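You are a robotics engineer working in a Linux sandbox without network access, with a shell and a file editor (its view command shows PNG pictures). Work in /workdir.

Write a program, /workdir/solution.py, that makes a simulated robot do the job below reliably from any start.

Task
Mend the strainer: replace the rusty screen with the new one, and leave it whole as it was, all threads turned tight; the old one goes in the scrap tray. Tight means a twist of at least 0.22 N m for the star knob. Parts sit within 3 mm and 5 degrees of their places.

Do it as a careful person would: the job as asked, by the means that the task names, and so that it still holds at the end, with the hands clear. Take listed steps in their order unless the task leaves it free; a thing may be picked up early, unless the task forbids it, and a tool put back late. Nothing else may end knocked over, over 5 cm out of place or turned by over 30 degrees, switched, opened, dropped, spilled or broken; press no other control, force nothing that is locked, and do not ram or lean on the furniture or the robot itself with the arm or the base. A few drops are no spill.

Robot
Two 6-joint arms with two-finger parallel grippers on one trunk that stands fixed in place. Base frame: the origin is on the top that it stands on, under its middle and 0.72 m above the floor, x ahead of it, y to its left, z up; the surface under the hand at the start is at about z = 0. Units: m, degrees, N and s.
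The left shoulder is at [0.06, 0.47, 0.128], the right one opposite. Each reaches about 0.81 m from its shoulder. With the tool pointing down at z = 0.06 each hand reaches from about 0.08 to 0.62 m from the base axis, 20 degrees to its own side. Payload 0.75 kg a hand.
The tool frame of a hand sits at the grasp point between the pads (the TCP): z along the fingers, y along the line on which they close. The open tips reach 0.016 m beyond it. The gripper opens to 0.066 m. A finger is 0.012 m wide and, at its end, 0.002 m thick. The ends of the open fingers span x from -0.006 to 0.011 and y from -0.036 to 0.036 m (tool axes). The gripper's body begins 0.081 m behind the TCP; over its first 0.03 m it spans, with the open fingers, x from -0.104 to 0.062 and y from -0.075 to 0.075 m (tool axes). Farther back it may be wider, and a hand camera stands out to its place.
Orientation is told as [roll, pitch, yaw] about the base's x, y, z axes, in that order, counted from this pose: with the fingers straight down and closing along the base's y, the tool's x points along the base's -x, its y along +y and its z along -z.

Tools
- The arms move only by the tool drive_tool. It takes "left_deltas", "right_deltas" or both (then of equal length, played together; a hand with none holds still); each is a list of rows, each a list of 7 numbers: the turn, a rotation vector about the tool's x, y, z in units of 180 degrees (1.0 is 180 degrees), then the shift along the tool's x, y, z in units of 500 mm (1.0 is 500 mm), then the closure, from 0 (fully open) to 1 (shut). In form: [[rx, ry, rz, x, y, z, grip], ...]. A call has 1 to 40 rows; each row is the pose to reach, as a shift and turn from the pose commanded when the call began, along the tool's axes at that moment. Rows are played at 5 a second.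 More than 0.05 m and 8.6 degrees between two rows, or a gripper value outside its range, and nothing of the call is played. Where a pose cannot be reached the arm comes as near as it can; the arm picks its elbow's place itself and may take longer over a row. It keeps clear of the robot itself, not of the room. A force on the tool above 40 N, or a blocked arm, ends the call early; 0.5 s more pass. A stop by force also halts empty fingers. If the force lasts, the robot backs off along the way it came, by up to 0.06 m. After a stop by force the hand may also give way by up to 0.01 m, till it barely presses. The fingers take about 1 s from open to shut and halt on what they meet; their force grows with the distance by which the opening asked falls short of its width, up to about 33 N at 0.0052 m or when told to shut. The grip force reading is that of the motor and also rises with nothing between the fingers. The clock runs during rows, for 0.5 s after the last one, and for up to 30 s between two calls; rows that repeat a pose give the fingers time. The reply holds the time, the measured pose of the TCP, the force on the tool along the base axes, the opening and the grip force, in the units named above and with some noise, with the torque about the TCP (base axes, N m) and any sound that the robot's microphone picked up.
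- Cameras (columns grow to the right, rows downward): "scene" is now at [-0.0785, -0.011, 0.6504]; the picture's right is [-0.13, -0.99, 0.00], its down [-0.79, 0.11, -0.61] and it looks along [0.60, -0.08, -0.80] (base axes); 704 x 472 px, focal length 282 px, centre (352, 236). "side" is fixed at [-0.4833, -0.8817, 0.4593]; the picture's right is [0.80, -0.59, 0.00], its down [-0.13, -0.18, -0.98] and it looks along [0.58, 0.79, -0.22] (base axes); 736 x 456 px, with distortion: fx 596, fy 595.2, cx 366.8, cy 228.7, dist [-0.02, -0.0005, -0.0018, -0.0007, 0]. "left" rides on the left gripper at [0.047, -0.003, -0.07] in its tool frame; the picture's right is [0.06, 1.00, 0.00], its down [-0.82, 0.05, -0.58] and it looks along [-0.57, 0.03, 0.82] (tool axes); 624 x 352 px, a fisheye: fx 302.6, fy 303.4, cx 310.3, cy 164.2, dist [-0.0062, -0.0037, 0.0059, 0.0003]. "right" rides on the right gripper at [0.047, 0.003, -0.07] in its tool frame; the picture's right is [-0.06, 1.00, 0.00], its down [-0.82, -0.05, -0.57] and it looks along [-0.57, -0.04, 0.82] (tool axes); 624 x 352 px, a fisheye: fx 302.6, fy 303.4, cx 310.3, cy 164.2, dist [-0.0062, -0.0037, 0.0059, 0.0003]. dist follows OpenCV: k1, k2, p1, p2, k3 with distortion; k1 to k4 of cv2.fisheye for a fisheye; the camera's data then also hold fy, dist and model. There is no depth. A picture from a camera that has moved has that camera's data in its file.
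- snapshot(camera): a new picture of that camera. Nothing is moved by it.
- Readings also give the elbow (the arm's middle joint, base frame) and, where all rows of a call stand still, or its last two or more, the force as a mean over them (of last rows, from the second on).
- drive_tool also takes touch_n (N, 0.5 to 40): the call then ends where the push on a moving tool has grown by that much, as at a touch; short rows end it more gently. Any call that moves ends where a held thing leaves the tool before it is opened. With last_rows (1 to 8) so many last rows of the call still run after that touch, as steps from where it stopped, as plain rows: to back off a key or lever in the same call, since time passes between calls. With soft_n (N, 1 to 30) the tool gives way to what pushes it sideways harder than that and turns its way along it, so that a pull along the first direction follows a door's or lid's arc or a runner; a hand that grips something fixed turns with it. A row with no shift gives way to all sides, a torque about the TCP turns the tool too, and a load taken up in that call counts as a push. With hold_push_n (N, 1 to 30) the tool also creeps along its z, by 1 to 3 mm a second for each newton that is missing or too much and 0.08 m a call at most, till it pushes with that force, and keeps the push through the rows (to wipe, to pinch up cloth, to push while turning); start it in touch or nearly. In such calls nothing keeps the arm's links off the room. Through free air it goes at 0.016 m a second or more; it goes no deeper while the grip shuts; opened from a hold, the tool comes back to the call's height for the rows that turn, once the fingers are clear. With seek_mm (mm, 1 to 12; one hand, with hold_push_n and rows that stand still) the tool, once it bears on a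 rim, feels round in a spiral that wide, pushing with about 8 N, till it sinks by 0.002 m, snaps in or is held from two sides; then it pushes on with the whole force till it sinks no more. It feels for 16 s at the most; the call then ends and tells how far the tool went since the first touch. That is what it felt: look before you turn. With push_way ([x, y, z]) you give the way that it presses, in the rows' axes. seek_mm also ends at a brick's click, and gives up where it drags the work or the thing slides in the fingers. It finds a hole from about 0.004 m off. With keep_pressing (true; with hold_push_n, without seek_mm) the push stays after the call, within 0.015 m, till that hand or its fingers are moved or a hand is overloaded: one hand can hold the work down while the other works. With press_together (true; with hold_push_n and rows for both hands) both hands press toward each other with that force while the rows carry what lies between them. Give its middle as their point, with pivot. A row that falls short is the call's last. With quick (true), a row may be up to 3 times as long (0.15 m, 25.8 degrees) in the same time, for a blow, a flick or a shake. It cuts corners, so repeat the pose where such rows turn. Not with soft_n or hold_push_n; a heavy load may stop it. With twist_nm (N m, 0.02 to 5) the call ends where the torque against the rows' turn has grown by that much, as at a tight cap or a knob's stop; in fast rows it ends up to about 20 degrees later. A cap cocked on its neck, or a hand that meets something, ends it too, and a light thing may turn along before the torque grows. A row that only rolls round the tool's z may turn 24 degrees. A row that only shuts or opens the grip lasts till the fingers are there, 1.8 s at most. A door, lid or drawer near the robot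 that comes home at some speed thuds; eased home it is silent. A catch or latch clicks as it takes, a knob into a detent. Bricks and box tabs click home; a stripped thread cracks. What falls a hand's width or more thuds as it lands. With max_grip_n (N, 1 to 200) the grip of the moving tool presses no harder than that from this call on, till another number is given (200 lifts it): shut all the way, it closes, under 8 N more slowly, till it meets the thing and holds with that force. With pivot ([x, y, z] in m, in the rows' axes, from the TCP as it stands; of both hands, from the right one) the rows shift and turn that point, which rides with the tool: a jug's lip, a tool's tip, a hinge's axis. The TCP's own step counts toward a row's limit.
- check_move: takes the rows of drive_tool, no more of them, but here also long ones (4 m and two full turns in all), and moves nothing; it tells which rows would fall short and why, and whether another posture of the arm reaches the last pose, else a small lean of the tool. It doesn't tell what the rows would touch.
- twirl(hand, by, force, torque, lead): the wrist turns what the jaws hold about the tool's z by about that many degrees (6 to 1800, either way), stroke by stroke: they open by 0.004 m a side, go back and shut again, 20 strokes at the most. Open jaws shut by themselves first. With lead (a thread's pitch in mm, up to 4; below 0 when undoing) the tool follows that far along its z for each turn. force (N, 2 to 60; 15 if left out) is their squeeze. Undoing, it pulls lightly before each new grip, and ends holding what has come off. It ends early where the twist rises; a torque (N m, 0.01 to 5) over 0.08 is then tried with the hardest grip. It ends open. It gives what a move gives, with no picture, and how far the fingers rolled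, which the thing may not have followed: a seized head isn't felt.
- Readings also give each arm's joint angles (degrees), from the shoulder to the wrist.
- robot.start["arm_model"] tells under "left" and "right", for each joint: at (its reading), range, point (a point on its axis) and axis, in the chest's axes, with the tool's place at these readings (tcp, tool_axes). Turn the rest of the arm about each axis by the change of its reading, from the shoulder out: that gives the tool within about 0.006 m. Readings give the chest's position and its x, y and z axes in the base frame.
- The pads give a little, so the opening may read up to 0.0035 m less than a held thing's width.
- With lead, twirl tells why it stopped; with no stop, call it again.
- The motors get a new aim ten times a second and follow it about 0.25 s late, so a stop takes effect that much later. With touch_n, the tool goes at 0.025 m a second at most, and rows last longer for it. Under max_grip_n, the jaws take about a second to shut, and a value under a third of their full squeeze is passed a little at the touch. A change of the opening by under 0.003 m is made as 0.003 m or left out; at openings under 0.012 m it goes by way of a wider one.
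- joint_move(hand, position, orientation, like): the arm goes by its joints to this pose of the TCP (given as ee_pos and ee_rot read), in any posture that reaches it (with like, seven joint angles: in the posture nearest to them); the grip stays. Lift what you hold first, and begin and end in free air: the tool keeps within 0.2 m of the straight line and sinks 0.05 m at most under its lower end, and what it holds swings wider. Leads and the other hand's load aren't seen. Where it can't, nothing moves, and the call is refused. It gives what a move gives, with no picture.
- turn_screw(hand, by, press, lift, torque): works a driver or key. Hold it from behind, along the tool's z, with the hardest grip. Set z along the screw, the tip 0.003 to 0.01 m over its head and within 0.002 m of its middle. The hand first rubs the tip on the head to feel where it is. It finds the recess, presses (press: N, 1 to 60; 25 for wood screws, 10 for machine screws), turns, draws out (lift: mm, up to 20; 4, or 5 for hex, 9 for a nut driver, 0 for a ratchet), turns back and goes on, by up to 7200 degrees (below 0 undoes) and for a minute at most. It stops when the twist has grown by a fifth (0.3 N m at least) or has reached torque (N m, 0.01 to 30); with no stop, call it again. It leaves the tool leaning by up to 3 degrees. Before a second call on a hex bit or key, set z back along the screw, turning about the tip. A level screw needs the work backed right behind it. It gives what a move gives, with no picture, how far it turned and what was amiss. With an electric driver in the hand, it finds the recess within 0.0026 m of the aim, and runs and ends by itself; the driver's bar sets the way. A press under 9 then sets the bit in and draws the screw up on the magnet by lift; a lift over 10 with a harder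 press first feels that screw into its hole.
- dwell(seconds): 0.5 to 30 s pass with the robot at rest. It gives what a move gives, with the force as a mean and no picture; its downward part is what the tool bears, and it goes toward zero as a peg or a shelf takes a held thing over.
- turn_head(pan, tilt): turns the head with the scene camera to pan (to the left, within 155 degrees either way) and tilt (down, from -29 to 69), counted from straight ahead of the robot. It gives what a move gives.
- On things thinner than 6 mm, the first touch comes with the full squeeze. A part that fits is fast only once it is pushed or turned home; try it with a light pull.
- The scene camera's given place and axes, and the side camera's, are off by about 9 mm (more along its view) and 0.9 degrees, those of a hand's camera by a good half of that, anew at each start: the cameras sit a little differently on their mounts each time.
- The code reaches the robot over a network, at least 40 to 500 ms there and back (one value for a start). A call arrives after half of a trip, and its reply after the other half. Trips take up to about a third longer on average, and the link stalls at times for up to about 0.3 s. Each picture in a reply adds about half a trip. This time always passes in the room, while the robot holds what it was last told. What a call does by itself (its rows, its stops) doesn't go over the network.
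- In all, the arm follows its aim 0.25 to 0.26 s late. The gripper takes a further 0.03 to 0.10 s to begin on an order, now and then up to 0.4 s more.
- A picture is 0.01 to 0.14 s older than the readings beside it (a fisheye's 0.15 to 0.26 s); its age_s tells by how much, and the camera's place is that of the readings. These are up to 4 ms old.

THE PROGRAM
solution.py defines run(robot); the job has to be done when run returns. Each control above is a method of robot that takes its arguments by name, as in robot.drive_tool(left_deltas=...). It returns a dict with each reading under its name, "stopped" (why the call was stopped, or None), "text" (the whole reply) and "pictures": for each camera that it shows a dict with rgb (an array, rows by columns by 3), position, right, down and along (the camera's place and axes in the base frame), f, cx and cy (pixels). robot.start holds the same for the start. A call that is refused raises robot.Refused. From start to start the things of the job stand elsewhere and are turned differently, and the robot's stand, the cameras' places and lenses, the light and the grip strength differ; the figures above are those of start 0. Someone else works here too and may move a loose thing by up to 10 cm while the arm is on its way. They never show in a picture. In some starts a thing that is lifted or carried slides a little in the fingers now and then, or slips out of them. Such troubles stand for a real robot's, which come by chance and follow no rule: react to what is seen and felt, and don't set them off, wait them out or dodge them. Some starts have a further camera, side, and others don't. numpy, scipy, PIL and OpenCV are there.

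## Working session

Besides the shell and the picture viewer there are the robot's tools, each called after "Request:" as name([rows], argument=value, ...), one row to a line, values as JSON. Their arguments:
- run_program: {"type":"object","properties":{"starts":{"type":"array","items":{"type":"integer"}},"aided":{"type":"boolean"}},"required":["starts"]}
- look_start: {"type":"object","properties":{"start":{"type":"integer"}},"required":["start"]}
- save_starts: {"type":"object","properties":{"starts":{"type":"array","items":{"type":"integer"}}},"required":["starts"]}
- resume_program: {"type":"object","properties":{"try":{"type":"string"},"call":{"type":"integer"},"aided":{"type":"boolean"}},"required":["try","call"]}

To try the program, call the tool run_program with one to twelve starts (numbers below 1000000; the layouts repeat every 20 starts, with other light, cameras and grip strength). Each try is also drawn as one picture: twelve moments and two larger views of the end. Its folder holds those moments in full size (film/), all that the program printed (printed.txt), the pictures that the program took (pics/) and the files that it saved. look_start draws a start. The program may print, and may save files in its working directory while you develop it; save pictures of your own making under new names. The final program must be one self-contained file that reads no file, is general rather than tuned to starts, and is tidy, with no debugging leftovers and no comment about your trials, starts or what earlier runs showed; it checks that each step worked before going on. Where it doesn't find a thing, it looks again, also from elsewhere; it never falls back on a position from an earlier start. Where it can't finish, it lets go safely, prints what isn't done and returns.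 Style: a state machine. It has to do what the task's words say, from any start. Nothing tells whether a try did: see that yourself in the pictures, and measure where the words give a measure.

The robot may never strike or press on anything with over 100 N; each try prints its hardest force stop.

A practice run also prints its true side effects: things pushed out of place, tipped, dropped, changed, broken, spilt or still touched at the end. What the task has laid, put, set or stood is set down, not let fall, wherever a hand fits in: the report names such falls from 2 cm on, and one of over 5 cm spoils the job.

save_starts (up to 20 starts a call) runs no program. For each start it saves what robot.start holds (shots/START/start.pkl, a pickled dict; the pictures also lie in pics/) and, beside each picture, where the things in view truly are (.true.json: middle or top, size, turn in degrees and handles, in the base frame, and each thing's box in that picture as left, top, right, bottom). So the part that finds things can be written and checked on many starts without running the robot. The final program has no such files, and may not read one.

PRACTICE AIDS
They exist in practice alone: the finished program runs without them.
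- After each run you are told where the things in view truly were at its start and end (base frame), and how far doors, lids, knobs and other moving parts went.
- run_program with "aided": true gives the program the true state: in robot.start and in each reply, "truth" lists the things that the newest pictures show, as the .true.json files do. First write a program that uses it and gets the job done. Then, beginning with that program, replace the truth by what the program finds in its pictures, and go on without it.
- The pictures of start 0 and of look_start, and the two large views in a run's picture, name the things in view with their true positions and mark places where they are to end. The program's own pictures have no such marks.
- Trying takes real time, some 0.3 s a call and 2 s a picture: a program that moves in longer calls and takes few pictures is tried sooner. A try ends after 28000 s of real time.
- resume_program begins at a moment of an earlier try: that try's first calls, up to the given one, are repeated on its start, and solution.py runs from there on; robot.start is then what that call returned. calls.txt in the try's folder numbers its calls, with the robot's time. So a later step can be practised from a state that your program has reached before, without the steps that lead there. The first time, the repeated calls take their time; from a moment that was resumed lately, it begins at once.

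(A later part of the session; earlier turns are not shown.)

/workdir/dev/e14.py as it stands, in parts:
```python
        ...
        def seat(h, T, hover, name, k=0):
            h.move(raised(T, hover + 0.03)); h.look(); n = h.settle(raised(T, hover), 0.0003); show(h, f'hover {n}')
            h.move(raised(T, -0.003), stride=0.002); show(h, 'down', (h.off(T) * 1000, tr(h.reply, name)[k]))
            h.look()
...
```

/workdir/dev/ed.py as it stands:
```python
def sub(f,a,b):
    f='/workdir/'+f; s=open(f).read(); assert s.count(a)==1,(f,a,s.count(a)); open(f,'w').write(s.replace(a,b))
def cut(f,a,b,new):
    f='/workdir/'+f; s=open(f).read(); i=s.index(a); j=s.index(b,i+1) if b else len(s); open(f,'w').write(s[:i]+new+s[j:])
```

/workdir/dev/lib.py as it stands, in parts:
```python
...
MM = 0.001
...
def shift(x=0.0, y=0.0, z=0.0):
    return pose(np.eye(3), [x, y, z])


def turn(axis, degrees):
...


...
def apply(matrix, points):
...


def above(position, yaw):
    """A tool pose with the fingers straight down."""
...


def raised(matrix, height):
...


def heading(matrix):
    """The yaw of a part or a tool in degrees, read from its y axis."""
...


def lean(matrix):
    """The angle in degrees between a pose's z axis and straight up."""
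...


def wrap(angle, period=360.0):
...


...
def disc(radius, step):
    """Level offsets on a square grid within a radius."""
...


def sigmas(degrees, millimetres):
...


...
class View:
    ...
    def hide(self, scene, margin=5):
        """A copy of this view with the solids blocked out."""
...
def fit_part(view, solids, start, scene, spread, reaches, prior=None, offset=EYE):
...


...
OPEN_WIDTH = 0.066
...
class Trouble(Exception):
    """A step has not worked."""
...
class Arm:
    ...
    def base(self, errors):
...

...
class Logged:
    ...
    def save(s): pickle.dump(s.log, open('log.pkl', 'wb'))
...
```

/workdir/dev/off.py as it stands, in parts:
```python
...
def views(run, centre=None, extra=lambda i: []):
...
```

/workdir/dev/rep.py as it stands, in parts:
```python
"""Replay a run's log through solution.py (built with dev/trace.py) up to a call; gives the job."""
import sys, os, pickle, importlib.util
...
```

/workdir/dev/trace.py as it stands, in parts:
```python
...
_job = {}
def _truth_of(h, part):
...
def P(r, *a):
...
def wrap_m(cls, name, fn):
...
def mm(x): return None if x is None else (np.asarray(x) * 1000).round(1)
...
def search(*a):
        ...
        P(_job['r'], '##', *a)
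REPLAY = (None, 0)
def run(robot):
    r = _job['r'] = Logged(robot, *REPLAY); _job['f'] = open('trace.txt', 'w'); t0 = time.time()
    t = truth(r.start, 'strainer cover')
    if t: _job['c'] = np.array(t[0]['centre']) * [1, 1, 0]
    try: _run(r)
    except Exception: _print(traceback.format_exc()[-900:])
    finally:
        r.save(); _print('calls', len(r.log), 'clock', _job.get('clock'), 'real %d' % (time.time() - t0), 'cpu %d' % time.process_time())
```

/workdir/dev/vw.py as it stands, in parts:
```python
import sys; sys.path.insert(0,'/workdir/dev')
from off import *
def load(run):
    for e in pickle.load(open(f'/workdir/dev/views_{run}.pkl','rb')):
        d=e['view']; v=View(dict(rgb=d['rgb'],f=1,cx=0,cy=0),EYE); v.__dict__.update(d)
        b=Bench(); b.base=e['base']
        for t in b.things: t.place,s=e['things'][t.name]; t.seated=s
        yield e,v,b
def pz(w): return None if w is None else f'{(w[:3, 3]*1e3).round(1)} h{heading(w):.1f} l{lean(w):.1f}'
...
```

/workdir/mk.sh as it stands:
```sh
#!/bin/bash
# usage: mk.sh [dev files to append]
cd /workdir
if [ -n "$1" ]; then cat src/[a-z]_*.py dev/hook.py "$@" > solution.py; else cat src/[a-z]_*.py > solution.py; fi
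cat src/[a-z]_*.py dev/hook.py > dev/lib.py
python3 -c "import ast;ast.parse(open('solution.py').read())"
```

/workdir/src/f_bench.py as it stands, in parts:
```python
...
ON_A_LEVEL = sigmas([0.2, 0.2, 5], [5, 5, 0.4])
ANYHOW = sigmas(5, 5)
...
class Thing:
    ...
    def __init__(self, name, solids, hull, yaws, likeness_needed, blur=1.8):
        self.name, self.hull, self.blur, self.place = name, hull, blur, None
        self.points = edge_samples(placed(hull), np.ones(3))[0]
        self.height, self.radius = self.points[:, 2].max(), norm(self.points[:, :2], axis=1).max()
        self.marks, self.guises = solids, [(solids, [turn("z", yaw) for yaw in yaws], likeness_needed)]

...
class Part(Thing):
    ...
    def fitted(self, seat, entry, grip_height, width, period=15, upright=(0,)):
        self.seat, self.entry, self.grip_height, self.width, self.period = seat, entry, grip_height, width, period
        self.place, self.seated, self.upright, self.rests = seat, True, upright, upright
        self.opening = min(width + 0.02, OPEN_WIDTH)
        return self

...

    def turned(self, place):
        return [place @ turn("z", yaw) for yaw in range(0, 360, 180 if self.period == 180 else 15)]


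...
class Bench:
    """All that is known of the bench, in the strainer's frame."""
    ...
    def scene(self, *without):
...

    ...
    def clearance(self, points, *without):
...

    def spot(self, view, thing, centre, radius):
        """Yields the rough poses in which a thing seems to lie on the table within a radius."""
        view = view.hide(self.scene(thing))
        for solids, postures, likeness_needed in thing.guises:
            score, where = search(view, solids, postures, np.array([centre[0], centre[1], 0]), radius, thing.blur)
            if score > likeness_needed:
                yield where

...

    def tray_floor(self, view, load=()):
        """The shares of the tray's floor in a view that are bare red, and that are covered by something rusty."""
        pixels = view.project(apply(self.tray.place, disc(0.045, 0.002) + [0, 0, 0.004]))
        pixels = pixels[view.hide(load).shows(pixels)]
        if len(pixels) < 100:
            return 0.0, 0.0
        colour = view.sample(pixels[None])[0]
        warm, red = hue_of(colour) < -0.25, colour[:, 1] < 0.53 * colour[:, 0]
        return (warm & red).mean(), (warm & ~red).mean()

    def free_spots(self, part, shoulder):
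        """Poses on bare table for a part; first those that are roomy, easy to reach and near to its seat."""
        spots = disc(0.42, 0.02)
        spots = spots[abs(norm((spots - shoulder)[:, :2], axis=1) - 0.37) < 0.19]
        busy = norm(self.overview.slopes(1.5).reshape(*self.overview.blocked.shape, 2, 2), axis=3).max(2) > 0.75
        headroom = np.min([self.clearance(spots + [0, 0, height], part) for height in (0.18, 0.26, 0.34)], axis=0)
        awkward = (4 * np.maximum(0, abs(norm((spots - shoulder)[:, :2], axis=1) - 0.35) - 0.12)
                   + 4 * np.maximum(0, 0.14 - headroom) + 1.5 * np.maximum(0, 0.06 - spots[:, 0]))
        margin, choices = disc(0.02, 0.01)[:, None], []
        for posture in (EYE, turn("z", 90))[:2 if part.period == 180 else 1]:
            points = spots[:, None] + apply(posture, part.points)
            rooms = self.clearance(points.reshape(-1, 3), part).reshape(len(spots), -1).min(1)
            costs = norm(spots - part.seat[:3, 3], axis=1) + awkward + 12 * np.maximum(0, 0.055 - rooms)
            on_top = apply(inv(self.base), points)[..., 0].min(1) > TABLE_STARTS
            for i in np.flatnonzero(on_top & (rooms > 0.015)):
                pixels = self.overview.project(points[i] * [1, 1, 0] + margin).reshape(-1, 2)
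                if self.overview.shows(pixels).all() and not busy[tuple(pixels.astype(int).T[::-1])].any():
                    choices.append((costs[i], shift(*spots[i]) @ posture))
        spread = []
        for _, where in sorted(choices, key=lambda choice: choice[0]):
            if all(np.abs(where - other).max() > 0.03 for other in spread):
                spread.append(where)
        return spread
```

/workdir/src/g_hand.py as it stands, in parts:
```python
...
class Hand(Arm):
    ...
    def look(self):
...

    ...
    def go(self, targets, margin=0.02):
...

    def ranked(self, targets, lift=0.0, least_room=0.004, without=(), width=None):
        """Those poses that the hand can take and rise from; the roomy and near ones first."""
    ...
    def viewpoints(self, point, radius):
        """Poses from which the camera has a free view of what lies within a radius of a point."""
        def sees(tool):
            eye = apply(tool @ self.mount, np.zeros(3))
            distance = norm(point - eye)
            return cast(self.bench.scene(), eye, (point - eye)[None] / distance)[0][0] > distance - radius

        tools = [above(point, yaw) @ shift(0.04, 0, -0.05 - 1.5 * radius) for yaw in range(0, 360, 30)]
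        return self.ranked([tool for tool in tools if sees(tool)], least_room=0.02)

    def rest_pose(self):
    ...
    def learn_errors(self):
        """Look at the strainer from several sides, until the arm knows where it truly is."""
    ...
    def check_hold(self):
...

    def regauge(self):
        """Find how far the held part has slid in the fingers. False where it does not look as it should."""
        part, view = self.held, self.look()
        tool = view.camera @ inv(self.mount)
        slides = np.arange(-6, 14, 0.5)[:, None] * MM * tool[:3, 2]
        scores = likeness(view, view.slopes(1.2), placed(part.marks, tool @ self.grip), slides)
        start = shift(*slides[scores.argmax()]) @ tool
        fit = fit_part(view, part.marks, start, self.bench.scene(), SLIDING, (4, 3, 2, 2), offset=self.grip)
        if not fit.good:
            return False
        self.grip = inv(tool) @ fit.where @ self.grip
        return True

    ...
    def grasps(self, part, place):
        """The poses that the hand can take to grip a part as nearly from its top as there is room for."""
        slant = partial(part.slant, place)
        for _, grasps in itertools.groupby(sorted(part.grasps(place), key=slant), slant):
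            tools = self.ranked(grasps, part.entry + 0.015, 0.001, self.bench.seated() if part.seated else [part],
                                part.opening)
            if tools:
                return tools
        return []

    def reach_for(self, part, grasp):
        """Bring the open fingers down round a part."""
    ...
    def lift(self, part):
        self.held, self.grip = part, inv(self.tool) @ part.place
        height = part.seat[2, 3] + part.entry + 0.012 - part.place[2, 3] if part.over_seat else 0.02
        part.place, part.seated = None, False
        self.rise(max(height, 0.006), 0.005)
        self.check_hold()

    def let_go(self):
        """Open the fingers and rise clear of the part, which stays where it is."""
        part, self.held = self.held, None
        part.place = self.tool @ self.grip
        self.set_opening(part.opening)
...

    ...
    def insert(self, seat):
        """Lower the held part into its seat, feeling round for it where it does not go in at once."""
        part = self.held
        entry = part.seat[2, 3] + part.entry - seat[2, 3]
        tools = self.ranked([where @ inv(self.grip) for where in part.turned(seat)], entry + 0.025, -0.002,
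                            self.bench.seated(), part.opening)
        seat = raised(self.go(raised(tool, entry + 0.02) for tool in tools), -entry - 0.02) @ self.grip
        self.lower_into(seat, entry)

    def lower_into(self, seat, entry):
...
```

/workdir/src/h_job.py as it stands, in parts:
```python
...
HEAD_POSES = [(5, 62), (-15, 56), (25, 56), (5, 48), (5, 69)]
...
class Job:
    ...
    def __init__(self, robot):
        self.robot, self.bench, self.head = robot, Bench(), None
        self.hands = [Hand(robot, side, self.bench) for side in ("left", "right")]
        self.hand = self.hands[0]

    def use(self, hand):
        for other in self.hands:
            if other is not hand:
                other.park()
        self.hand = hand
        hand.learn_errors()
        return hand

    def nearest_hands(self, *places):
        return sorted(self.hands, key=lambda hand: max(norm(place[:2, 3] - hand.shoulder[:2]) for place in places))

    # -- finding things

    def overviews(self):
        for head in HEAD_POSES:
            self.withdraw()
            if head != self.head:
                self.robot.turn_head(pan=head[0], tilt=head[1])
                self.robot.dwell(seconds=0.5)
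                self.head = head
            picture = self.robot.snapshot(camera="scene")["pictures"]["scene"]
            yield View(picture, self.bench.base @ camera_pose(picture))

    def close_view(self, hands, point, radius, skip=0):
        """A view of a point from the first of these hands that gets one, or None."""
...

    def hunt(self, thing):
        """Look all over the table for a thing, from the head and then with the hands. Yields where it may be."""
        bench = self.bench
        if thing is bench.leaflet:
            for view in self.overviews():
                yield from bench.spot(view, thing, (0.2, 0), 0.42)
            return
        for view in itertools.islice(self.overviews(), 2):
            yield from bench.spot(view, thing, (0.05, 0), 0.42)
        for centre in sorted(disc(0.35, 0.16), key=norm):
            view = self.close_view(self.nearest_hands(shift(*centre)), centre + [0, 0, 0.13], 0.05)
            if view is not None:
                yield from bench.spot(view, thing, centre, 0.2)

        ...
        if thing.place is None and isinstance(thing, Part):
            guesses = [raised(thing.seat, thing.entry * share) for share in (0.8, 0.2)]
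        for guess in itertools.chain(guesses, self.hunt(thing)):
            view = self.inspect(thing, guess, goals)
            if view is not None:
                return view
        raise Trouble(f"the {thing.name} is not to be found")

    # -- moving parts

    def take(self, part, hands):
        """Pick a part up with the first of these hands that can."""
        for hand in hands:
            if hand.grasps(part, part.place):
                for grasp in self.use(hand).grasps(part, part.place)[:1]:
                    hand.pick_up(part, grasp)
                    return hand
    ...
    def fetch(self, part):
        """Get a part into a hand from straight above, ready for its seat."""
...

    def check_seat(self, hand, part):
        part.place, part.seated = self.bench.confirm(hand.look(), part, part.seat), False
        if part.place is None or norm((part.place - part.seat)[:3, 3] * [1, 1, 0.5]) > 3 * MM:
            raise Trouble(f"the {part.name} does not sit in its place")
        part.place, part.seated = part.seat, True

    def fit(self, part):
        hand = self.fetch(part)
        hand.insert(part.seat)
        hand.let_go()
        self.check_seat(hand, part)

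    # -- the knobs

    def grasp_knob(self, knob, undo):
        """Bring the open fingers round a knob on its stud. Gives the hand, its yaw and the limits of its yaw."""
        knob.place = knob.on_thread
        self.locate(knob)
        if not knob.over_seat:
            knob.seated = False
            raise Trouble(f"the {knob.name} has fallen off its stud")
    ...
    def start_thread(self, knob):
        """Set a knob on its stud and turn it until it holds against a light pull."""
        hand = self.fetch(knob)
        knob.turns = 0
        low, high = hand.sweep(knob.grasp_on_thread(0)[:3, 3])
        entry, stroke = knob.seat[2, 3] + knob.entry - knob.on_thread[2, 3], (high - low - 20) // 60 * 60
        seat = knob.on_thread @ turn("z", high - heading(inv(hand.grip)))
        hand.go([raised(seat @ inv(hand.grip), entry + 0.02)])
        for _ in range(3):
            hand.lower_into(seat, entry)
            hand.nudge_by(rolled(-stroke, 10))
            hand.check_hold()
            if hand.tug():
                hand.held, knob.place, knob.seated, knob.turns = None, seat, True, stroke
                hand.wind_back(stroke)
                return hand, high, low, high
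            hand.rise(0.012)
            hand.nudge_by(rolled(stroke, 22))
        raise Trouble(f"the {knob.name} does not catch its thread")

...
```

```bash
cd /workdir && python3 - <<'E'
import sys; sys.path.insert(0,'/workdir/dev')
from ed import *
f='src/f_bench.py'
sub(f,'''        self.name, self.hull, self.blur, self.place = name, hull, blur, None
''','''        self.name, self.hull, self.blur, self.place, self.period = name, hull, blur, None, 180
''')
sub(f,'''        self.opening = min(width + 0.02, OPEN_WIDTH)
''','''        self.opening, self.yaw_taken = min(width + 0.02, OPEN_WIDTH), None
''')
sub(f,'''    def turned(self, place):''','''    def as_taken(self, tools, place):
        """Sort tool poses: first those that hold the part as it was held on leaving its seat."""
        return sorted(tools, key=lambda tool: self.yaw_taken is not None
                      and abs(wrap(heading(tool) - heading(place) - self.yaw_taken)) > 8)

    def turned(self, place):''')
cut(f,'''    def spot(self, view''','''    def tray_floor''','''    def reframe(self, correction):
        """Correct all that is known from the head's camera alone."""
        self.base, self.overview.camera = correction @ self.base, correction @ self.overview.camera
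        for thing in (self.leaflet, self.tray, self.new_screen):
            thing.place = None if thing.place is None else correction @ thing.place

    def may_be_at(self, thing, where):
        """False for poses inside something else, or far behind the robot."""
        middle = apply(where, [[0, 0, thing.height / 2]])
        return apply(inv(self.base), middle)[0, 0] > -0.15 and (
            middle[0, 2] > 0.045 or self.clearance(middle, thing)[0] > min(0.006, thing.height / 3))

    def spot(self, view, thing, centre, radius):
        """Yields the rough poses in which a thing seems to lie on the table within a radius."""
        view = view.hide(self.scene(thing))
        for solids, postures, likeness_needed in thing.guises:
            score, where = search(view, solids, postures, np.array([centre[0], centre[1], 0]), radius, thing.blur)
            if score > likeness_needed and self.may_be_at(thing, where):
                yield where

    def confirm(self, view, thing, expected):
        """The exact pose of a thing that lies about where it is expected, or None."""
        foot, best = thing.foot(expected), 0.0
        foot[2] *= foot[2] > 0.008
        for solids, postures, likeness_needed in thing.guises:
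            score, where = search(view, solids, postures, foot, 0.012, min(thing.blur, 1.4))
            if lean(where) < 20:
                where = where @ turn("z", thing.period * round((heading(expected) - heading(where)) / thing.period))
            level = shift(*thing.foot(where))
            offset = inv(level) @ where
            fit = fit_part(view, thing.marks if lean(where) < 20 else solids, level, self.scene(thing),
                           ANYHOW if foot[2] else ON_A_LEVEL, (6, 4, 2, 2), offset=offset)
            if score > max(best, 0.6 * likeness_needed) and fit.good and (
                    fit.share > 0.77 if foot[2] else self.may_be_at(thing, where)):
                return fit.where @ offset
            best = max(best, score)
        return None

    def sits(self, view, part):
        """Whether a view shows a part in its seat."""
        fit = fit_part(view, part.marks, part.seat, self.scene(part), sigmas(0.3, 2), (4, 3, 2, 2))
        return fit.good and norm((fit.where - part.seat)[:3, 3]) < 3 * MM

''')
sub(f,'''axis=1) - 0.35) - 0.12)''','''axis=1) - 0.37) - 0.09)''')
f='src/g_hand.py'
sub(f,'''        tools = [above(point, yaw) @ shift(0.04, 0, -0.05 - 1.5 * radius) for yaw in range(0, 360, 30)]
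        return self.ranked([tool for tool in tools if sees(tool)], least_room=0.02)
''','''        for back in (0, 0.04, 0.08, 0.12):
            tools = [above(point, yaw) @ shift(0.04 + back / 2, 0, -0.05 - 1.5 * radius - back)
                     for yaw in range(0, 360, 30)]
            tools = self.ranked([tool for tool in tools if sees(tool)], least_room=0.02)
            if tools:
                return tools
        return []
''')
sub(f,'np.arange(-6, 14, 0.5)','np.arange(-6, 18, 0.5)')
sub(f,'part.entry + 0.015, 0.001','part.entry + 0.025, 0.001')
sub(f,'part.entry + 0.012 - part.place[2, 3] if','part.entry + 0.022 - part.place[2, 3] if')
sub(f,'''        self.held, self.grip = part, inv(self.tool) @ part.place
''','''        self.held, self.grip = part, inv(self.tool) @ part.place
        if part.seated and not isinstance(part, Knob):
            part.yaw_taken = heading(self.tool)
''')
sub(f,'''            if tools:
                return tools
        return []

    def reach_for''','''            if tools:
                return part.as_taken(tools, place)
        return []

    def reach_for''')
sub(f,'''        self.check_hold()
        return raised(over, -height)
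''','''        self.check_hold()
        place = raised(over @ self.grip, -height)
        if lean(place) < 20:
            self.regauge()
        return place @ inv(self.grip)
''')
sub(f,'''        seat = raised(self.go(raised(tool, entry + 0.02) for tool in tools), -entry - 0.02) @ self.grip
        self.lower_into(seat, entry)
''','''        over = self.go(raised(tool, entry + 0.022) for tool in part.as_taken(tools, seat))
        self.lower_into(raised(over, -entry - 0.022) @ self.grip, entry)
''')
f='src/h_job.py'
sub(f,'''        hand.learn_errors()
        return hand
''','''        hand.learn_errors()
        if not self.reframed:
            self.bench.reframe(turn("z", heading(hand.base(hand.errors)) - heading(self.bench.base)))
            self.reframed = True
            for other in self.hands:
                if not other.sightings:
                    other.base_guess = self.bench.base
        return hand
''')
sub(f,'self.robot, self.bench, self.head = robot, Bench(), None','self.robot, self.bench, self.head, self.reframed = robot, Bench(), None, False')
cut(f,'''    def hunt(self''','''    # -- moving parts''','''    def hunt(self, thing, *likely):
        """Look all over the table for a thing, from the head and then with the hands. Yields where it may be."""
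        bench = self.bench
        if thing is bench.leaflet:
            for view in self.overviews():
                yield from bench.spot(view, thing, (0.2, 0), 0.42)
            return
        for view, guesses in zip(self.overviews(2), (likely, ())):
            yield from bench.spot(view, thing, (0.05, 0), 0.42)
            yield from guesses
        for centre in sorted(disc(0.35, 0.16), key=norm):
            view = self.close_view(self.nearest_hands(shift(*centre)), centre + [0, 0, 0.13], 0.05)
            if view is not None:
                yield from bench.spot(view, thing, centre, 0.2)

    def inspect(self, thing, guess, goals):
        """Look from close by at where a thing may be, and round about. Gives a view that shows it, or None."""
        guesses = [guess]
        for skip, guess in zip((0, 3, 1), guesses):
            top = np.r_[thing.foot(guess)[:2], apply(guess, thing.points)[:, 2].max()]
            thing.place = guess
            view = self.close_view(self.nearest_hands(guess, *goals), top, thing.radius, skip)
            thing.place = None if view is None else self.bench.confirm(view, thing, guess)
            if thing.place is not None:
                return view
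            if view is not None and skip == 0:
                guesses += [*self.bench.spot(view, thing, top, 0.14), guess]
        return None

    def locate(self, thing, *goals):
        """Make sure where a thing is. A part that has slipped out may have fallen back on the strainer."""
        known = [] if thing.place is None else [thing.place]
        likely = [raised(thing.seat, thing.entry * share) for share in (0, 1, 0.5)] if isinstance(thing, Part) else []
        for guess in itertools.chain(known, self.hunt(thing, *likely)):
            view = self.inspect(thing, guess, goals)
            if view is not None:
                return view
        raise Trouble(f"the {thing.name} is not to be found")

''')
sub(f,'''    def overviews(self):
        for head in HEAD_POSES:''','''    def overviews(self, most=None):
        for head in HEAD_POSES[:most]:''')
cut(f,'''    def check_seat(self''','''    # -- the knobs''','''    def fit(self, part):
        hand = self.fetch(part)
        hand.insert(part.seat)
        hand.let_go()
        if not self.bench.sits(hand.look(), part):
            raise Trouble(f"the {part.name} does not sit in its place")
        part.place, part.seated = part.seat, True

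''')
sub(f,'hand.go([raised(seat @ inv(hand.grip), entry + 0.02)])','hand.go([raised(seat @ inv(hand.grip), entry + 0.022)])')
f='dev/trace.py'
sub(f,'''REPLAY = (None, 0)''','''_views = []
def _look(v, s):
    d = dict(v.__dict__); d.pop('image'); d.pop('rgb'); d['blocked'] = np.packbits(d['blocked'], axis=1)
    _views.append(dict(call=len(s.robot.log) - 1, view=d, side=s.side, tool=s.tool, base=s.bench.base, held=s.held and s.held.name, grip=s.grip,
                       things={t.name: (t.place, getattr(t, 'seated', False)) for t in s.bench.things}))
wrap_m(Hand, 'look', _look)
wrap_m(Bench, 'sits', lambda o, s, v, p: P(_job['r'], 'sits', p.name, o, _job.get('fit'), _truth_of(_job['job'].hand, p)))
wrap_m(Bench, 'reframe', lambda o, s, c: P(_job['r'], 'reframe', round(heading(c), 1), pz(s.base), mm(_job.get('c'))))
REPLAY = (None, 0)''')
sub(f,'''r.save(); _print''','''r.save(); pickle.dump(_views, open('views.pkl', 'wb')); _print''')
f='dev/vw.py'
sub(f,'''    for e in pickle.load(open(f'/workdir/dev/views_{run}.pkl','rb')):
        d=e['view'];''','''    import os
    new=os.path.exists(f'/workdir/runs/{run}/views.pkl'); log=new and pickle.load(open(f'/workdir/runs/{run}/log.pkl','rb'))
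    for e in pickle.load(open(f'/workdir/runs/{run}/views.pkl' if new else f'/workdir/dev/views_{run}.pkl','rb')):
        d=e['view']
        if new: d['rgb']=log[e['call']][2]['pictures'][e['side']]['rgb']; d['blocked']=np.unpackbits(d['blocked'],axis=1)
       ''')
E
sed -n 1,12p dev/vw.py; ./mk.sh dev/trace.py; df -h /workdir | tail -1; du -sh runs
```

```text
import sys; sys.path.insert(0,'/workdir/dev')
from off import *
def load(run):
    import os
    new=os.path.exists(f'/workdir/runs/{run}/views.pkl'); log=new and pickle.load(open(f'/workdir/runs/{run}/log.pkl','rb'))
    for e in pickle.load(open(f'/workdir/runs/{run}/views.pkl' if new else f'/workdir/dev/views_{run}.pkl','rb')):
        d=e['view']
        if new: d['rgb']=log[e['call']][2]['pictures'][e['side']]['rgb']; d['blocked']=np.unpackbits(d['blocked'],axis=1)
        v=View(dict(rgb=d['rgb'],f=1,cx=0,cy=0),EYE); v.__dict__.update(d)
        b=Bench(); b.base=e['base']
        for t in b.things: t.place,s=e['things'][t.name]; t.seated=s
        yield e,v,b
/dev/vda        252G  4.7G   77G   6% /
2.7G	runs
```

```bash
cd /workdir && ./mk.sh dev/trace.py dev/inject.py
```

```text
(no output)
```

Request:
run_program(starts=[6,8,11,13,14,0,2,4], aided=true)

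```text
start 6: the program ran to its end; ended at 1606 s after 520 calls; force stops 4, the hardest at 56 N; side effects: none; picture: runs/022_start6/film.png
truly, at the start (base frame, m): new screen middle [0.165, 0.168, 0.034], turned 9.0 degrees; strainer cover middle [0.1, 0.05, 0.075], turned -90.0 degrees; clamp bar middle [0.1, 0.05, 0.1], turned -90.0 degrees; star knob middle [0.1, 0.106, 0.118], turned -90.0 degrees; star knob middle [0.1, -0.006, 0.118], turned -90.0 degrees; scrap tray top [0.19, -0.175, 0.004], turned -90.0 degrees; leaflet middle [0.331, 0.158, 0.133], turned -83.0 degrees; burner cap middle [0.06, -0.31, 0.009], turned -102.0 degrees; scrap tray middle [0.19, -0.175, 0.015], turned -90.0 degrees
truly, at the end (base frame, m): 
77 INJECT right star knob row 3 of 29
79 trouble: the right star knob has slipped out
98 trouble: there is no way to grip the right star knob
171 INJECT left star knob row 0 of 23
174 trouble: the left star knob has slipped out
206 trouble: the left star knob does not turn
221 trouble: the left star knob does not turn
238 trouble: the left star knob does not turn
254 INJECT left star knob row 5 of 23
257 trouble: the left star knob has slipped out
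393 trouble: the left star knob cannot be stood up
504 trouble: the fingers do not get down beside the left star knob
517 trouble: the fingers do not get down beside the left star knob
520 not done: unscrew the left star knob; lift off the clamp bar; lift off the cover; scrap the rusty screen; put in the new screen; put on the cover; put on the clamp bar; screw on the left star knob; screw on the right star knob; take the hands away
calls 521 clock 1605.5 real 2963 cpu 662

start 8: the program ran to its end; ended at 2335 s after 630 calls; force stops 0; side effects: none; picture: runs/022_start8/film.png
truly, at the start (base frame, m): new screen middle [0.232, 0.284, 0.034], turned 98.0 degrees; strainer cover middle [0.2, 0.0, 0.075], turned -90.0 degrees; clamp bar middle [0.2, 0.0, 0.1], turned -90.0 degrees; star knob middle [0.2, 0.056, 0.118], turned -90.0 degrees; star knob middle [0.2, -0.056, 0.118], turned -90.0 degrees; scrap tray top [0.29, -0.225, 0.004], turned -90.0 degrees; scrap tray middle [0.29, -0.225, 0.015], turned -90.0 degrees; leaflet middle [0.494, 0.037, 0.133], turned -93.0 degrees; burner cap middle [0.16, -0.36, 0.009], turned -102.0 degrees
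truly, at the end (base frame, m): new screen middle [0.232, 0.284, 0.034], turned 98.0 degrees; strainer cover middle [0.141, -0.198, 0.019], turned -90.0 degrees; clamp bar middle [0.44, -0.318, 0.007], turned -90.0 degrees; star knob middle [0.3, 0.219, 0.012], turned 150.0 degrees; star knob middle [0.386, 0.098, 0.015], turned -88.0 degrees; rusty screen middle [0.29, -0.223, 0.038], turned -121.0 degrees; scrap tray top [0.29, -0.225, 0.004], turned -90.0 degrees; burner cap middle [0.16, -0.36, 0.009], turned -102.0 degrees; scrap tray middle [0.29, -0.225, 0.015], turned -90.0 degrees
73 INJECT right star knob row 3 of 31
76 trouble: the right star knob has slipped out
159 trouble: the right star knob is not where it was
319 trouble: the scrap tray is not to be found
363 trouble: the scrap tray is not to be found
407 trouble: the scrap tray is not to be found
451 trouble: the scrap tray is not to be found
495 trouble: the scrap tray is not to be found
539 trouble: the scrap tray is not to be found
583 trouble: the scrap tray is not to be found
627 trouble: the scrap tray is not to be found
630 not done: scrap the rusty screen; put in the new screen; put on the cover; put on the clamp bar; screw on the left star knob; screw on the right star knob; take the hands away
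calls 631 clock 2334.8 real 4305 cpu 1172

start 11: the program ran to its end; ended at 2832 s after 695 calls; force stops 0; side effects: none; picture: runs/022_start11/film.png
truly, at the start (base frame, m): new screen middle [0.089, 0.189, 0.034], turned -154.0 degrees; strainer cover middle [0.15, 0.05, 0.075], turned -90.0 degrees; clamp bar middle [0.15, 0.05, 0.1], turned -90.0 degrees; star knob middle [0.15, 0.106, 0.118], turned -90.0 degrees; star knob middle [0.15, -0.006, 0.118], turned -90.0 degrees; scrap tray top [0.24, -0.175, 0.004], turned -90.0 degrees; leaflet middle [0.454, -0.069, 0.133], turned -85.0 degrees; scrap tray middle [0.24, -0.175, 0.015], turned -90.0 degrees; burner cap middle [0.11, -0.31, 0.009], turned -102.0 degrees
truly, at the end (base frame, m): new screen middle [0.089, 0.189, 0.034], turned -154.0 degrees; strainer cover middle [0.15, 0.05, 0.075], turned -90.0 degrees; clamp bar middle [0.15, 0.05, 0.1], turned -90.0 degrees; star knob middle [0.15, 0.106, 0.118], turned -90.0 degrees; star knob middle [0.275, 0.265, 0.012], turned 109.0 degrees; scrap tray top [0.24, -0.175, 0.004], turned -90.0 degrees; burner cap middle [0.11, -0.31, 0.009], turned -102.0 degrees; scrap tray middle [0.24, -0.175, 0.015], turned -90.0 degrees
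80 INJECT right star knob row 3 of 32
83 trouble: the right star knob has slipped out
225 trouble: the right star knob cannot be stood up
233 trouble: the right star knob is not where it was
368 trouble: the right star knob cannot be stood up
442 trouble: the right star knob is not where it was
530 trouble: the right star knob is not where it was
555 trouble: the right star knob is not where it was
692 trouble: the right star knob cannot be stood up
695 not done: unscrew the right star knob; unscrew the left star knob; lift off the clamp bar; lift off the cover; scrap the rusty screen; put in the new screen; put on the cover; put on the clamp bar; screw on the left star knob; screw on the right star knob; take the hands away
calls 696 clock 2831.7 real 6362 cpu 2421

start 13: the program ran to its end; ended at 4049 s after 1135 calls; force stops 0; side effects: none; picture: runs/022_start13/film.png
truly, at the start (base frame, m): new screen middle [0.12, 0.213, 0.034], turned -5.0 degrees; strainer cover middle [0.15, 0.05, 0.075], turned -90.0 degrees; clamp bar middle [0.15, 0.05, 0.1], turned -90.0 degrees; star knob middle [0.15, 0.106, 0.118], turned -90.0 degrees; star knob middle [0.15, -0.006, 0.118], turned -90.0 degrees; scrap tray top [0.24, -0.175, 0.004], turned -90.0 degrees; leaflet middle [0.426, 0.118, 0.133], turned -91.0 degrees; burner cap middle [0.11, -0.31, 0.009], turned -102.0 degrees; scrap tray middle [0.24, -0.175, 0.015], turned -90.0 degrees
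truly, at the end (base frame, m): 
143 INJECT left star knob row 4 of 26
145 trouble: the left star knob has slipped out
276 trouble: the left star knob cannot be stood up
316 trouble: the left star knob is not where it was
445 trouble: the left star knob cannot be stood up
574 trouble: the left star knob cannot be stood up
711 trouble: the left star knob cannot be stood up
802 trouble: the left arm was stopped: stopped in row 1 (left hand): the held thing left the tool; the commanded pose is now the measured one
818 INJECT clamp bar row 2 of 23
820 trouble: the clamp bar has slipped out
925 trouble: the scrap tray is not to be found
974 trouble: the scrap tray is not to be found
1025 trouble: the scrap tray is not to be found
1077 trouble: the scrap tray is not to be found
1129 trouble: the scrap tray is not to be found
1130 trouble: the left arm cannot reach
1131 trouble: the left arm cannot reach
1132 trouble: the left arm cannot reach
1133 trouble: the left arm cannot reach
1135 not done: scrap the rusty screen; put in the new screen; put on the cover; put on the clamp bar; screw on the left star knob; screw on the right star knob; take the hands away
calls 1136 clock 4048.6 real 6331 cpu 1740

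start 14: the program ran to its end; ended at 549 s after 134 calls; force stops 0; side effects: none; picture: runs/022_start14/film.png
truly, at the start (base frame, m): new screen middle [0.346, 0.163, 0.034], turned -25.0 degrees; strainer cover middle [0.2, 0.0, 0.075], turned -90.0 degrees; clamp bar middle [0.2, 0.0, 0.1], turned -90.0 degrees; star knob middle [0.2, 0.056, 0.118], turned -90.0 degrees; star knob middle [0.2, -0.056, 0.118], turned -90.0 degrees; scrap tray top [0.29, -0.225, 0.004], turned -90.0 degrees; leaflet middle [0.494, -0.104, 0.133], turned -84.0 degrees; scrap tray middle [0.29, -0.225, 0.015], turned -90.0 degrees; burner cap middle [0.16, -0.36, 0.009], turned -102.0 degrees
truly, at the end (base frame, m): new screen middle [0.346, 0.163, 0.034], turned -25.0 degrees; strainer cover middle [0.2, 0.0, 0.075], turned -90.0 degrees; clamp bar middle [0.2, 0.0, 0.1], turned -90.0 degrees; star knob middle [0.2, 0.056, 0.118], turned -90.0 degrees; star knob middle [0.285, 0.003, 0.015], turned 20.0 degrees; scrap tray top [0.29, -0.227, 0.004], turned -90.0 degrees; leaflet middle [0.494, -0.104, 0.133], turned -84.0 degrees; scrap tray middle [0.29, -0.227, 0.015], turned -90.0 degrees; burner cap middle [0.16, -0.36, 0.009], turned -102.0 degrees
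73 INJECT right star knob row 5 of 31
76 trouble: the right star knob has slipped out
127 trouble: the right star knob is not where it was
128 trouble: the left arm cannot reach
129 trouble: the left arm cannot reach
130 trouble: the left arm cannot reach
131 trouble: the left arm cannot reach
132 trouble: the left arm cannot reach
133 trouble: the left arm cannot reach
134 trouble: the left arm cannot reach
134 trouble: the left hand finds no free way
134 not done: unscrew the right star knob; unscrew the left star knob; lift off the clamp bar; lift off the cover; scrap the rusty screen; put in the new screen; put on the cover; put on the clamp bar; screw on the left star knob; screw on the right star knob; take the hands away
calls 135 clock 549.0 real 1259 cpu 322

start 0: the program ran to its end; ended at 2725 s after 664 calls; force stops 0; side effects: none; picture: runs/022_start0/film.png
truly, at the start (base frame, m): new screen middle [0.294, 0.133, 0.034], turned -38.0 degrees; strainer cover middle [0.2, 0.1, 0.075], turned -90.0 degrees; clamp bar middle [0.2, 0.1, 0.1], turned -90.0 degrees; star knob middle [0.2, 0.156, 0.118], turned -90.0 degrees; star knob middle [0.2, 0.044, 0.118], turned -90.0 degrees; scrap tray top [0.29, -0.125, 0.004], turned -90.0 degrees; scrap tray middle [0.29, -0.125, 0.015], turned -90.0 degrees; leaflet middle [0.475, 0.19, 0.133], turned -89.0 degrees; burner cap middle [0.16, -0.26, 0.009], turned -102.0 degrees
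truly, at the end (base frame, m): 
66 INJECT right star knob row 3 of 28
69 trouble: the right star knob has slipped out
100 trouble: the right star knob is not where it was
235 trouble: the right star knob cannot be stood up
363 trouble: the right star knob cannot be stood up
490 trouble: the right star knob cannot be stood up
621 trouble: the right star knob cannot be stood up
629 trouble: the right star knob is not where it was
661 trouble: the left arm was stopped: stopped in row 6 (left hand): the held thing left the tool; the commanded pose is now the measured one
664 not done: unscrew the right star knob; unscrew the left star knob; lift off the clamp bar; lift off the cover; scrap the rusty screen; put in the new screen; put on the cover; put on the clamp bar; screw on the left star knob; screw on the right star knob; take the hands away
calls 665 clock 2724.8 real 5417 cpu 1616

start 2: the program ran to its end; ended at 2491 s after 675 calls; force stops 0; side effects: none; picture: runs/022_start2/film.png
truly, at the start (base frame, m): new screen middle [0.237, 0.174, 0.034], turned 94.0 degrees; strainer cover middle [0.1, 0.1, 0.075], turned -90.0 degrees; clamp bar middle [0.1, 0.1, 0.1], turned -90.0 degrees; star knob middle [0.1, 0.156, 0.118], turned -90.0 degrees; star knob middle [0.1, 0.044, 0.118], turned -90.0 degrees; scrap tray top [0.19, -0.125, 0.004], turned -90.0 degrees; leaflet middle [0.415, 0.122, 0.133], turned -78.0 degrees; burner cap middle [0.06, -0.26, 0.009], turned -102.0 degrees
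truly, at the end (base frame, m): new screen middle [0.237, 0.174, 0.034], turned 94.0 degrees; strainer cover middle [0.201, 0.28, 0.019], turned -61.0 degrees; clamp bar middle [-0.019, 0.178, 0.007], turned -90.0 degrees; star knob middle [0.266, 0.113, 0.012], turned 121.0 degrees; star knob middle [0.268, 0.048, 0.012], turned 137.0 degrees; rusty screen middle [0.191, -0.123, 0.038], turned -105.0 degrees; scrap tray top [0.19, -0.125, 0.004], turned -90.0 degrees; burner cap middle [0.06, -0.26, 0.009], turned -102.0 degrees; scrap tray middle [0.19, -0.125, 0.015], turned -90.0 degrees; leaflet middle [0.415, 0.122, 0.133], turned -78.0 degrees
146 INJECT left star knob row 9 of 32
148 trouble: the left star knob has slipped out
164 INJECT clamp bar row 1 of 22
166 trouble: the clamp bar has slipped out
297 trouble: the scrap tray is not to be found
350 trouble: the scrap tray is not to be found
403 trouble: the scrap tray is not to be found
457 trouble: the scrap tray is not to be found
511 trouble: the scrap tray is not to be found
564 trouble: the scrap tray is not to be found
618 trouble: the scrap tray is not to be found
672 trouble: the scrap tray is not to be found
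675 not done: scrap the rusty screen; put in the new screen; put on the cover; put on the clamp bar; screw on the left star knob; screw on the right star knob; take the hands away
calls 676 clock 2491.1 real 4251 cpu 1116

start 4: the program ran to its end; ended at 2296 s after 715 calls; force stops 1, the hardest at 43 N; side effects: none; picture: runs/022_start4/film.png
truly, at the start (base frame, m): new screen middle [0.176, 0.016, 0.034], turned -131.0 degrees; strainer cover middle [0.1, 0.1, 0.075], turned -90.0 degrees; clamp bar middle [0.1, 0.1, 0.1], turned -90.0 degrees; star knob middle [0.1, 0.156, 0.118], turned -90.0 degrees; star knob middle [0.1, 0.044, 0.118], turned -90.0 degrees; scrap tray top [0.19, -0.125, 0.004], turned -90.0 degrees; leaflet middle [0.381, 0.197, 0.133], turned -94.0 degrees; burner cap middle [0.06, -0.26, 0.009], turned -102.0 degrees
truly, at the end (base frame, m): new screen middle [0.178, 0.007, 0.034], turned -118.0 degrees; strainer cover middle [0.201, 0.319, 0.019], turned -44.0 degrees; clamp bar middle [-0.02, 0.178, 0.007], turned -90.0 degrees; star knob middle [0.22, 0.24, 0.012], turned 178.0 degrees; star knob middle [0.142, 0.02, 0.012], turned -122.0 degrees; rusty screen middle [0.189, -0.123, 0.038], turned -120.0 degrees; scrap tray top [0.19, -0.125, 0.004], turned -90.0 degrees; leaflet middle [0.381, 0.197, 0.133], turned -94.0 degrees; burner cap middle [0.06, -0.26, 0.009], turned -102.0 degrees; scrap tray middle [0.19, -0.125, 0.015], turned -90.0 degrees
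116 INJECT right star knob row 0 of 23
119 trouble: the right star knob has slipped out
142 trouble: the right star knob does not turn
159 INJECT right star knob row 5 of 23
162 trouble: the right star knob has slipped out
354 trouble: the scrap tray is not to be found
406 trouble: the scrap tray is not to be found
457 trouble: the scrap tray is not to be found
508 trouble: the scrap tray is not to be found
559 trouble: the scrap tray is not to be found
610 trouble: the scrap tray is not to be found
661 trouble: the scrap tray is not to be found
712 trouble: the scrap tray is not to be found
715 not done: scrap the rusty screen; put in the new screen; put on the cover; put on the clamp bar; screw on the left star knob; screw on the right star knob; take the hands away
calls 716 clock 2295.8 real 3706 cpu 858
```

```bash
cd /workdir; awk '$1>=80 && $1<=160' runs/022_start11/trace.txt | grep -v "sight\|settle" | cut -c1-200
```

```text
80 t184 lift right star knob grip [ 1.2 -1.  23.5] h90.3 l179.6 w 0.031
80 t184 ## INJECT right star knob row 3 of 32
81 t192 right go [ 158.6 -379.9   43.6] h135.0 l179.8 off [-0.8  2.7 -0.1] w 0.0 [  29.   -2.  131.    3.   51. -104.]
83 t196 ## trouble: the right star knob has slipped out
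86 t208 right go [  51.1 -388.5  330. ] h-0.5 l180.0 off [-2.1 -5.9  2.9] w 0.0495 [ 42. -30.  97.   1. 111.  46.]
87 t208 spot right star knob [146.3  39.2   0. ] h50.0 l0.0 [0.59]
88 t221 left go [-45.1  37.9 240. ] h-40.0 l180.0 off [ 0.4 -1.8 -5.1] w 0.066 [85. 10. 76. -1. 95. 44.]
90 t225 left go [ 12.9  73.2 240. ] h-100.0 l180.0 off [ 1.8 -2.2  0.1] w 0.066 [ 75.   1.  87.  -1.  92. -24.]
92 t231 left go [ 30.  -0. 190.] h180.0 l180.0 off [ 2.6  0.1 -2.7] w 0.066 [  75.   16.   77.   -1.   86. -103.]
94 t235 left go [ 34.5 -59.7 190. ] h120.0 l180.0 off [ 0.5  0.3 -5.2] w 0.066 [  76.   30.   56.   -1.   95. -162.]
97 t243 left go [146.3  79.2  98.4] h-90.0 l180.0 off [ 0.2 -0.1  1.3] w 0.066 [ 56.  14.  97.  -1.  68. -32.]
98 t243 confirm right star knob [152.5  39.1  23.1] h173.2 l179.9 [0.44, 0.74] (87, 0.69) None
100 t251 left go [151.7  32.7  53.1] h-96.8 l140.0 off [ 0.9  0.1 -4.6] w 0.0512 [ 67.  51.  53. -21. 110. -30.]
101 t251 confirm right star knob [152.1  38.8  23. ] h172.6 l179.9 [0.36, 0.58] (74, 0.67) None
106 t267 sink [-0.7  0.8  0.8] F [-2.7, 4.7, 2.5]
108 t270 lift right star knob grip [ 8.7 -0.1 -1.3] h90.1 l40.4 w 0.031
109 t305 left go [118.8 215.3  39.9] h-105.0 l149.6 off [-1.1  1.5  1.2] w 0.031 [ 60.  12. 119. -23.  72. -32.]
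113 t313 let go [118.5 214.6  70.3] h-105.3 l150.4
115 t317 left go [120.2 259.5 103.2] h-90.0 l180.0 off [ 0.2 -0.1  3.2] w 0.066 [ 39. -14. 129.  -1.  63. -50.]
116 t317 confirm right star knob [117.2 223.3  22.8] h165.6 l179.9 [0.46, 0.73] (95, 0.74) [[0, 56, 118, -90.0, 0], [116, 224, 12, 75.0, 180]]
118 t326 left go [118.8 229.5  52.8] h-104.4 l140.0 off [-2.9 -1.1  0.9] w 0.0512 [  16.   -3.  141.   52.   54. -124.]
119 t326 confirm right star knob [117.6 225.5  22.4] h175.3 l179.9 [0.31, 0.7] (31, 0.51) [[0, 56, 118, -90.0, 0], [116, 224, 12, 75.0, 180]]
123 t341 sink [-0.7 -0.5 -0.1] F [2.4, 0.2, 4.4]
125 t345 lift right star knob grip [-5.7 -0.   2.2] h89.9 l40.4 w 0.0314
126 t377 left go [118.5 225.6  40.9] h-75.0 l139.6 off [-0.1 -0.5 -1.1] w 0.031 [  23.  -10.  154.   74.   31. -115.]
130 t385 let go [118.7 225.8  65.3] h-74.6 l139.1
132 t392 left go [155.7 239.7  98.1] h-150.0 l180.0 off [ 0.1  3.3 -5.1] w 0.066 [  37.   -5.  122.   -1.   62. -111.]
133 t392 confirm right star knob [122.8 216.3  22.9] h-163.9 l179.9 [0.43, 0.72] (95, 0.79) None
135 t402 left go [121.  222.5  53. ] h-73.9 l140.0 off [ 3.8  1.  -0.5] w 0.0512 [  23.  -12.  152.   69.   31. -108.]
136 t402 confirm right star knob [121.4 218.5  22.8] h-161.8 l180.0 [0.32, 0.73] (35, 0.49) None
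138 t412 sink [-0.7 -1.3  1.2] F [2.7, 0.5, 3.2]
140 t416 lift right star knob grip [-5.7 -0.   2.5] h89.7 l40.0 w 0.031
141 t447 left go [118.5 225.7  41.1] h-75.0 l140.0 off [-2.   0.3 -3.8] w 0.031 [  23.  -10.  154.   74.   30. -115.]
146 t458 let go [120.5 225.3  68.9] h-75.4 l138.7
148 t465 left go [157.1 239.3  98.6] h-150.0 l180.0 off [ 1.7  1.6 -3.8] w 0.066 [  37.   -4.  121.   -1.   62. -111.]
149 t465 confirm right star knob [123.9 216.9  23.1] h-165.2 l179.9 [0.41, 0.71] (84, 0.7) [[0, 56, 118, -90.0, 0], [123, 217, 12, 105.0, 180]]
151 t475 left go [122.2 223.1  53.1] h-75.2 l140.0 off [ 1.8  0.4 -0.6] w 0.0512 [  23.  -12.  151.   69.   32. -109.]
152 t475 confirm right star knob [122.9 219.   22.2] h-178.5 l179.9 [0.31, 0.73] (39, 0.59) [[0, 56, 118, -90.0, 0], [123, 217, 12, 105.0, 180]]
154 t486 sink [-0.2 -0.8 -0.2] F [2.1, -0.8, 3.8]
156 t490 lift right star knob grip [-5.5 -0.   2.1] h89.8 l40.4 w 0.0314
157 t521 left go [118.6 225.3  40.9] h-75.0 l139.6 off [-1.5  0.3 -1.6] w 0.0314 [  23.  -10.  154.   74.   31. -115.]
```

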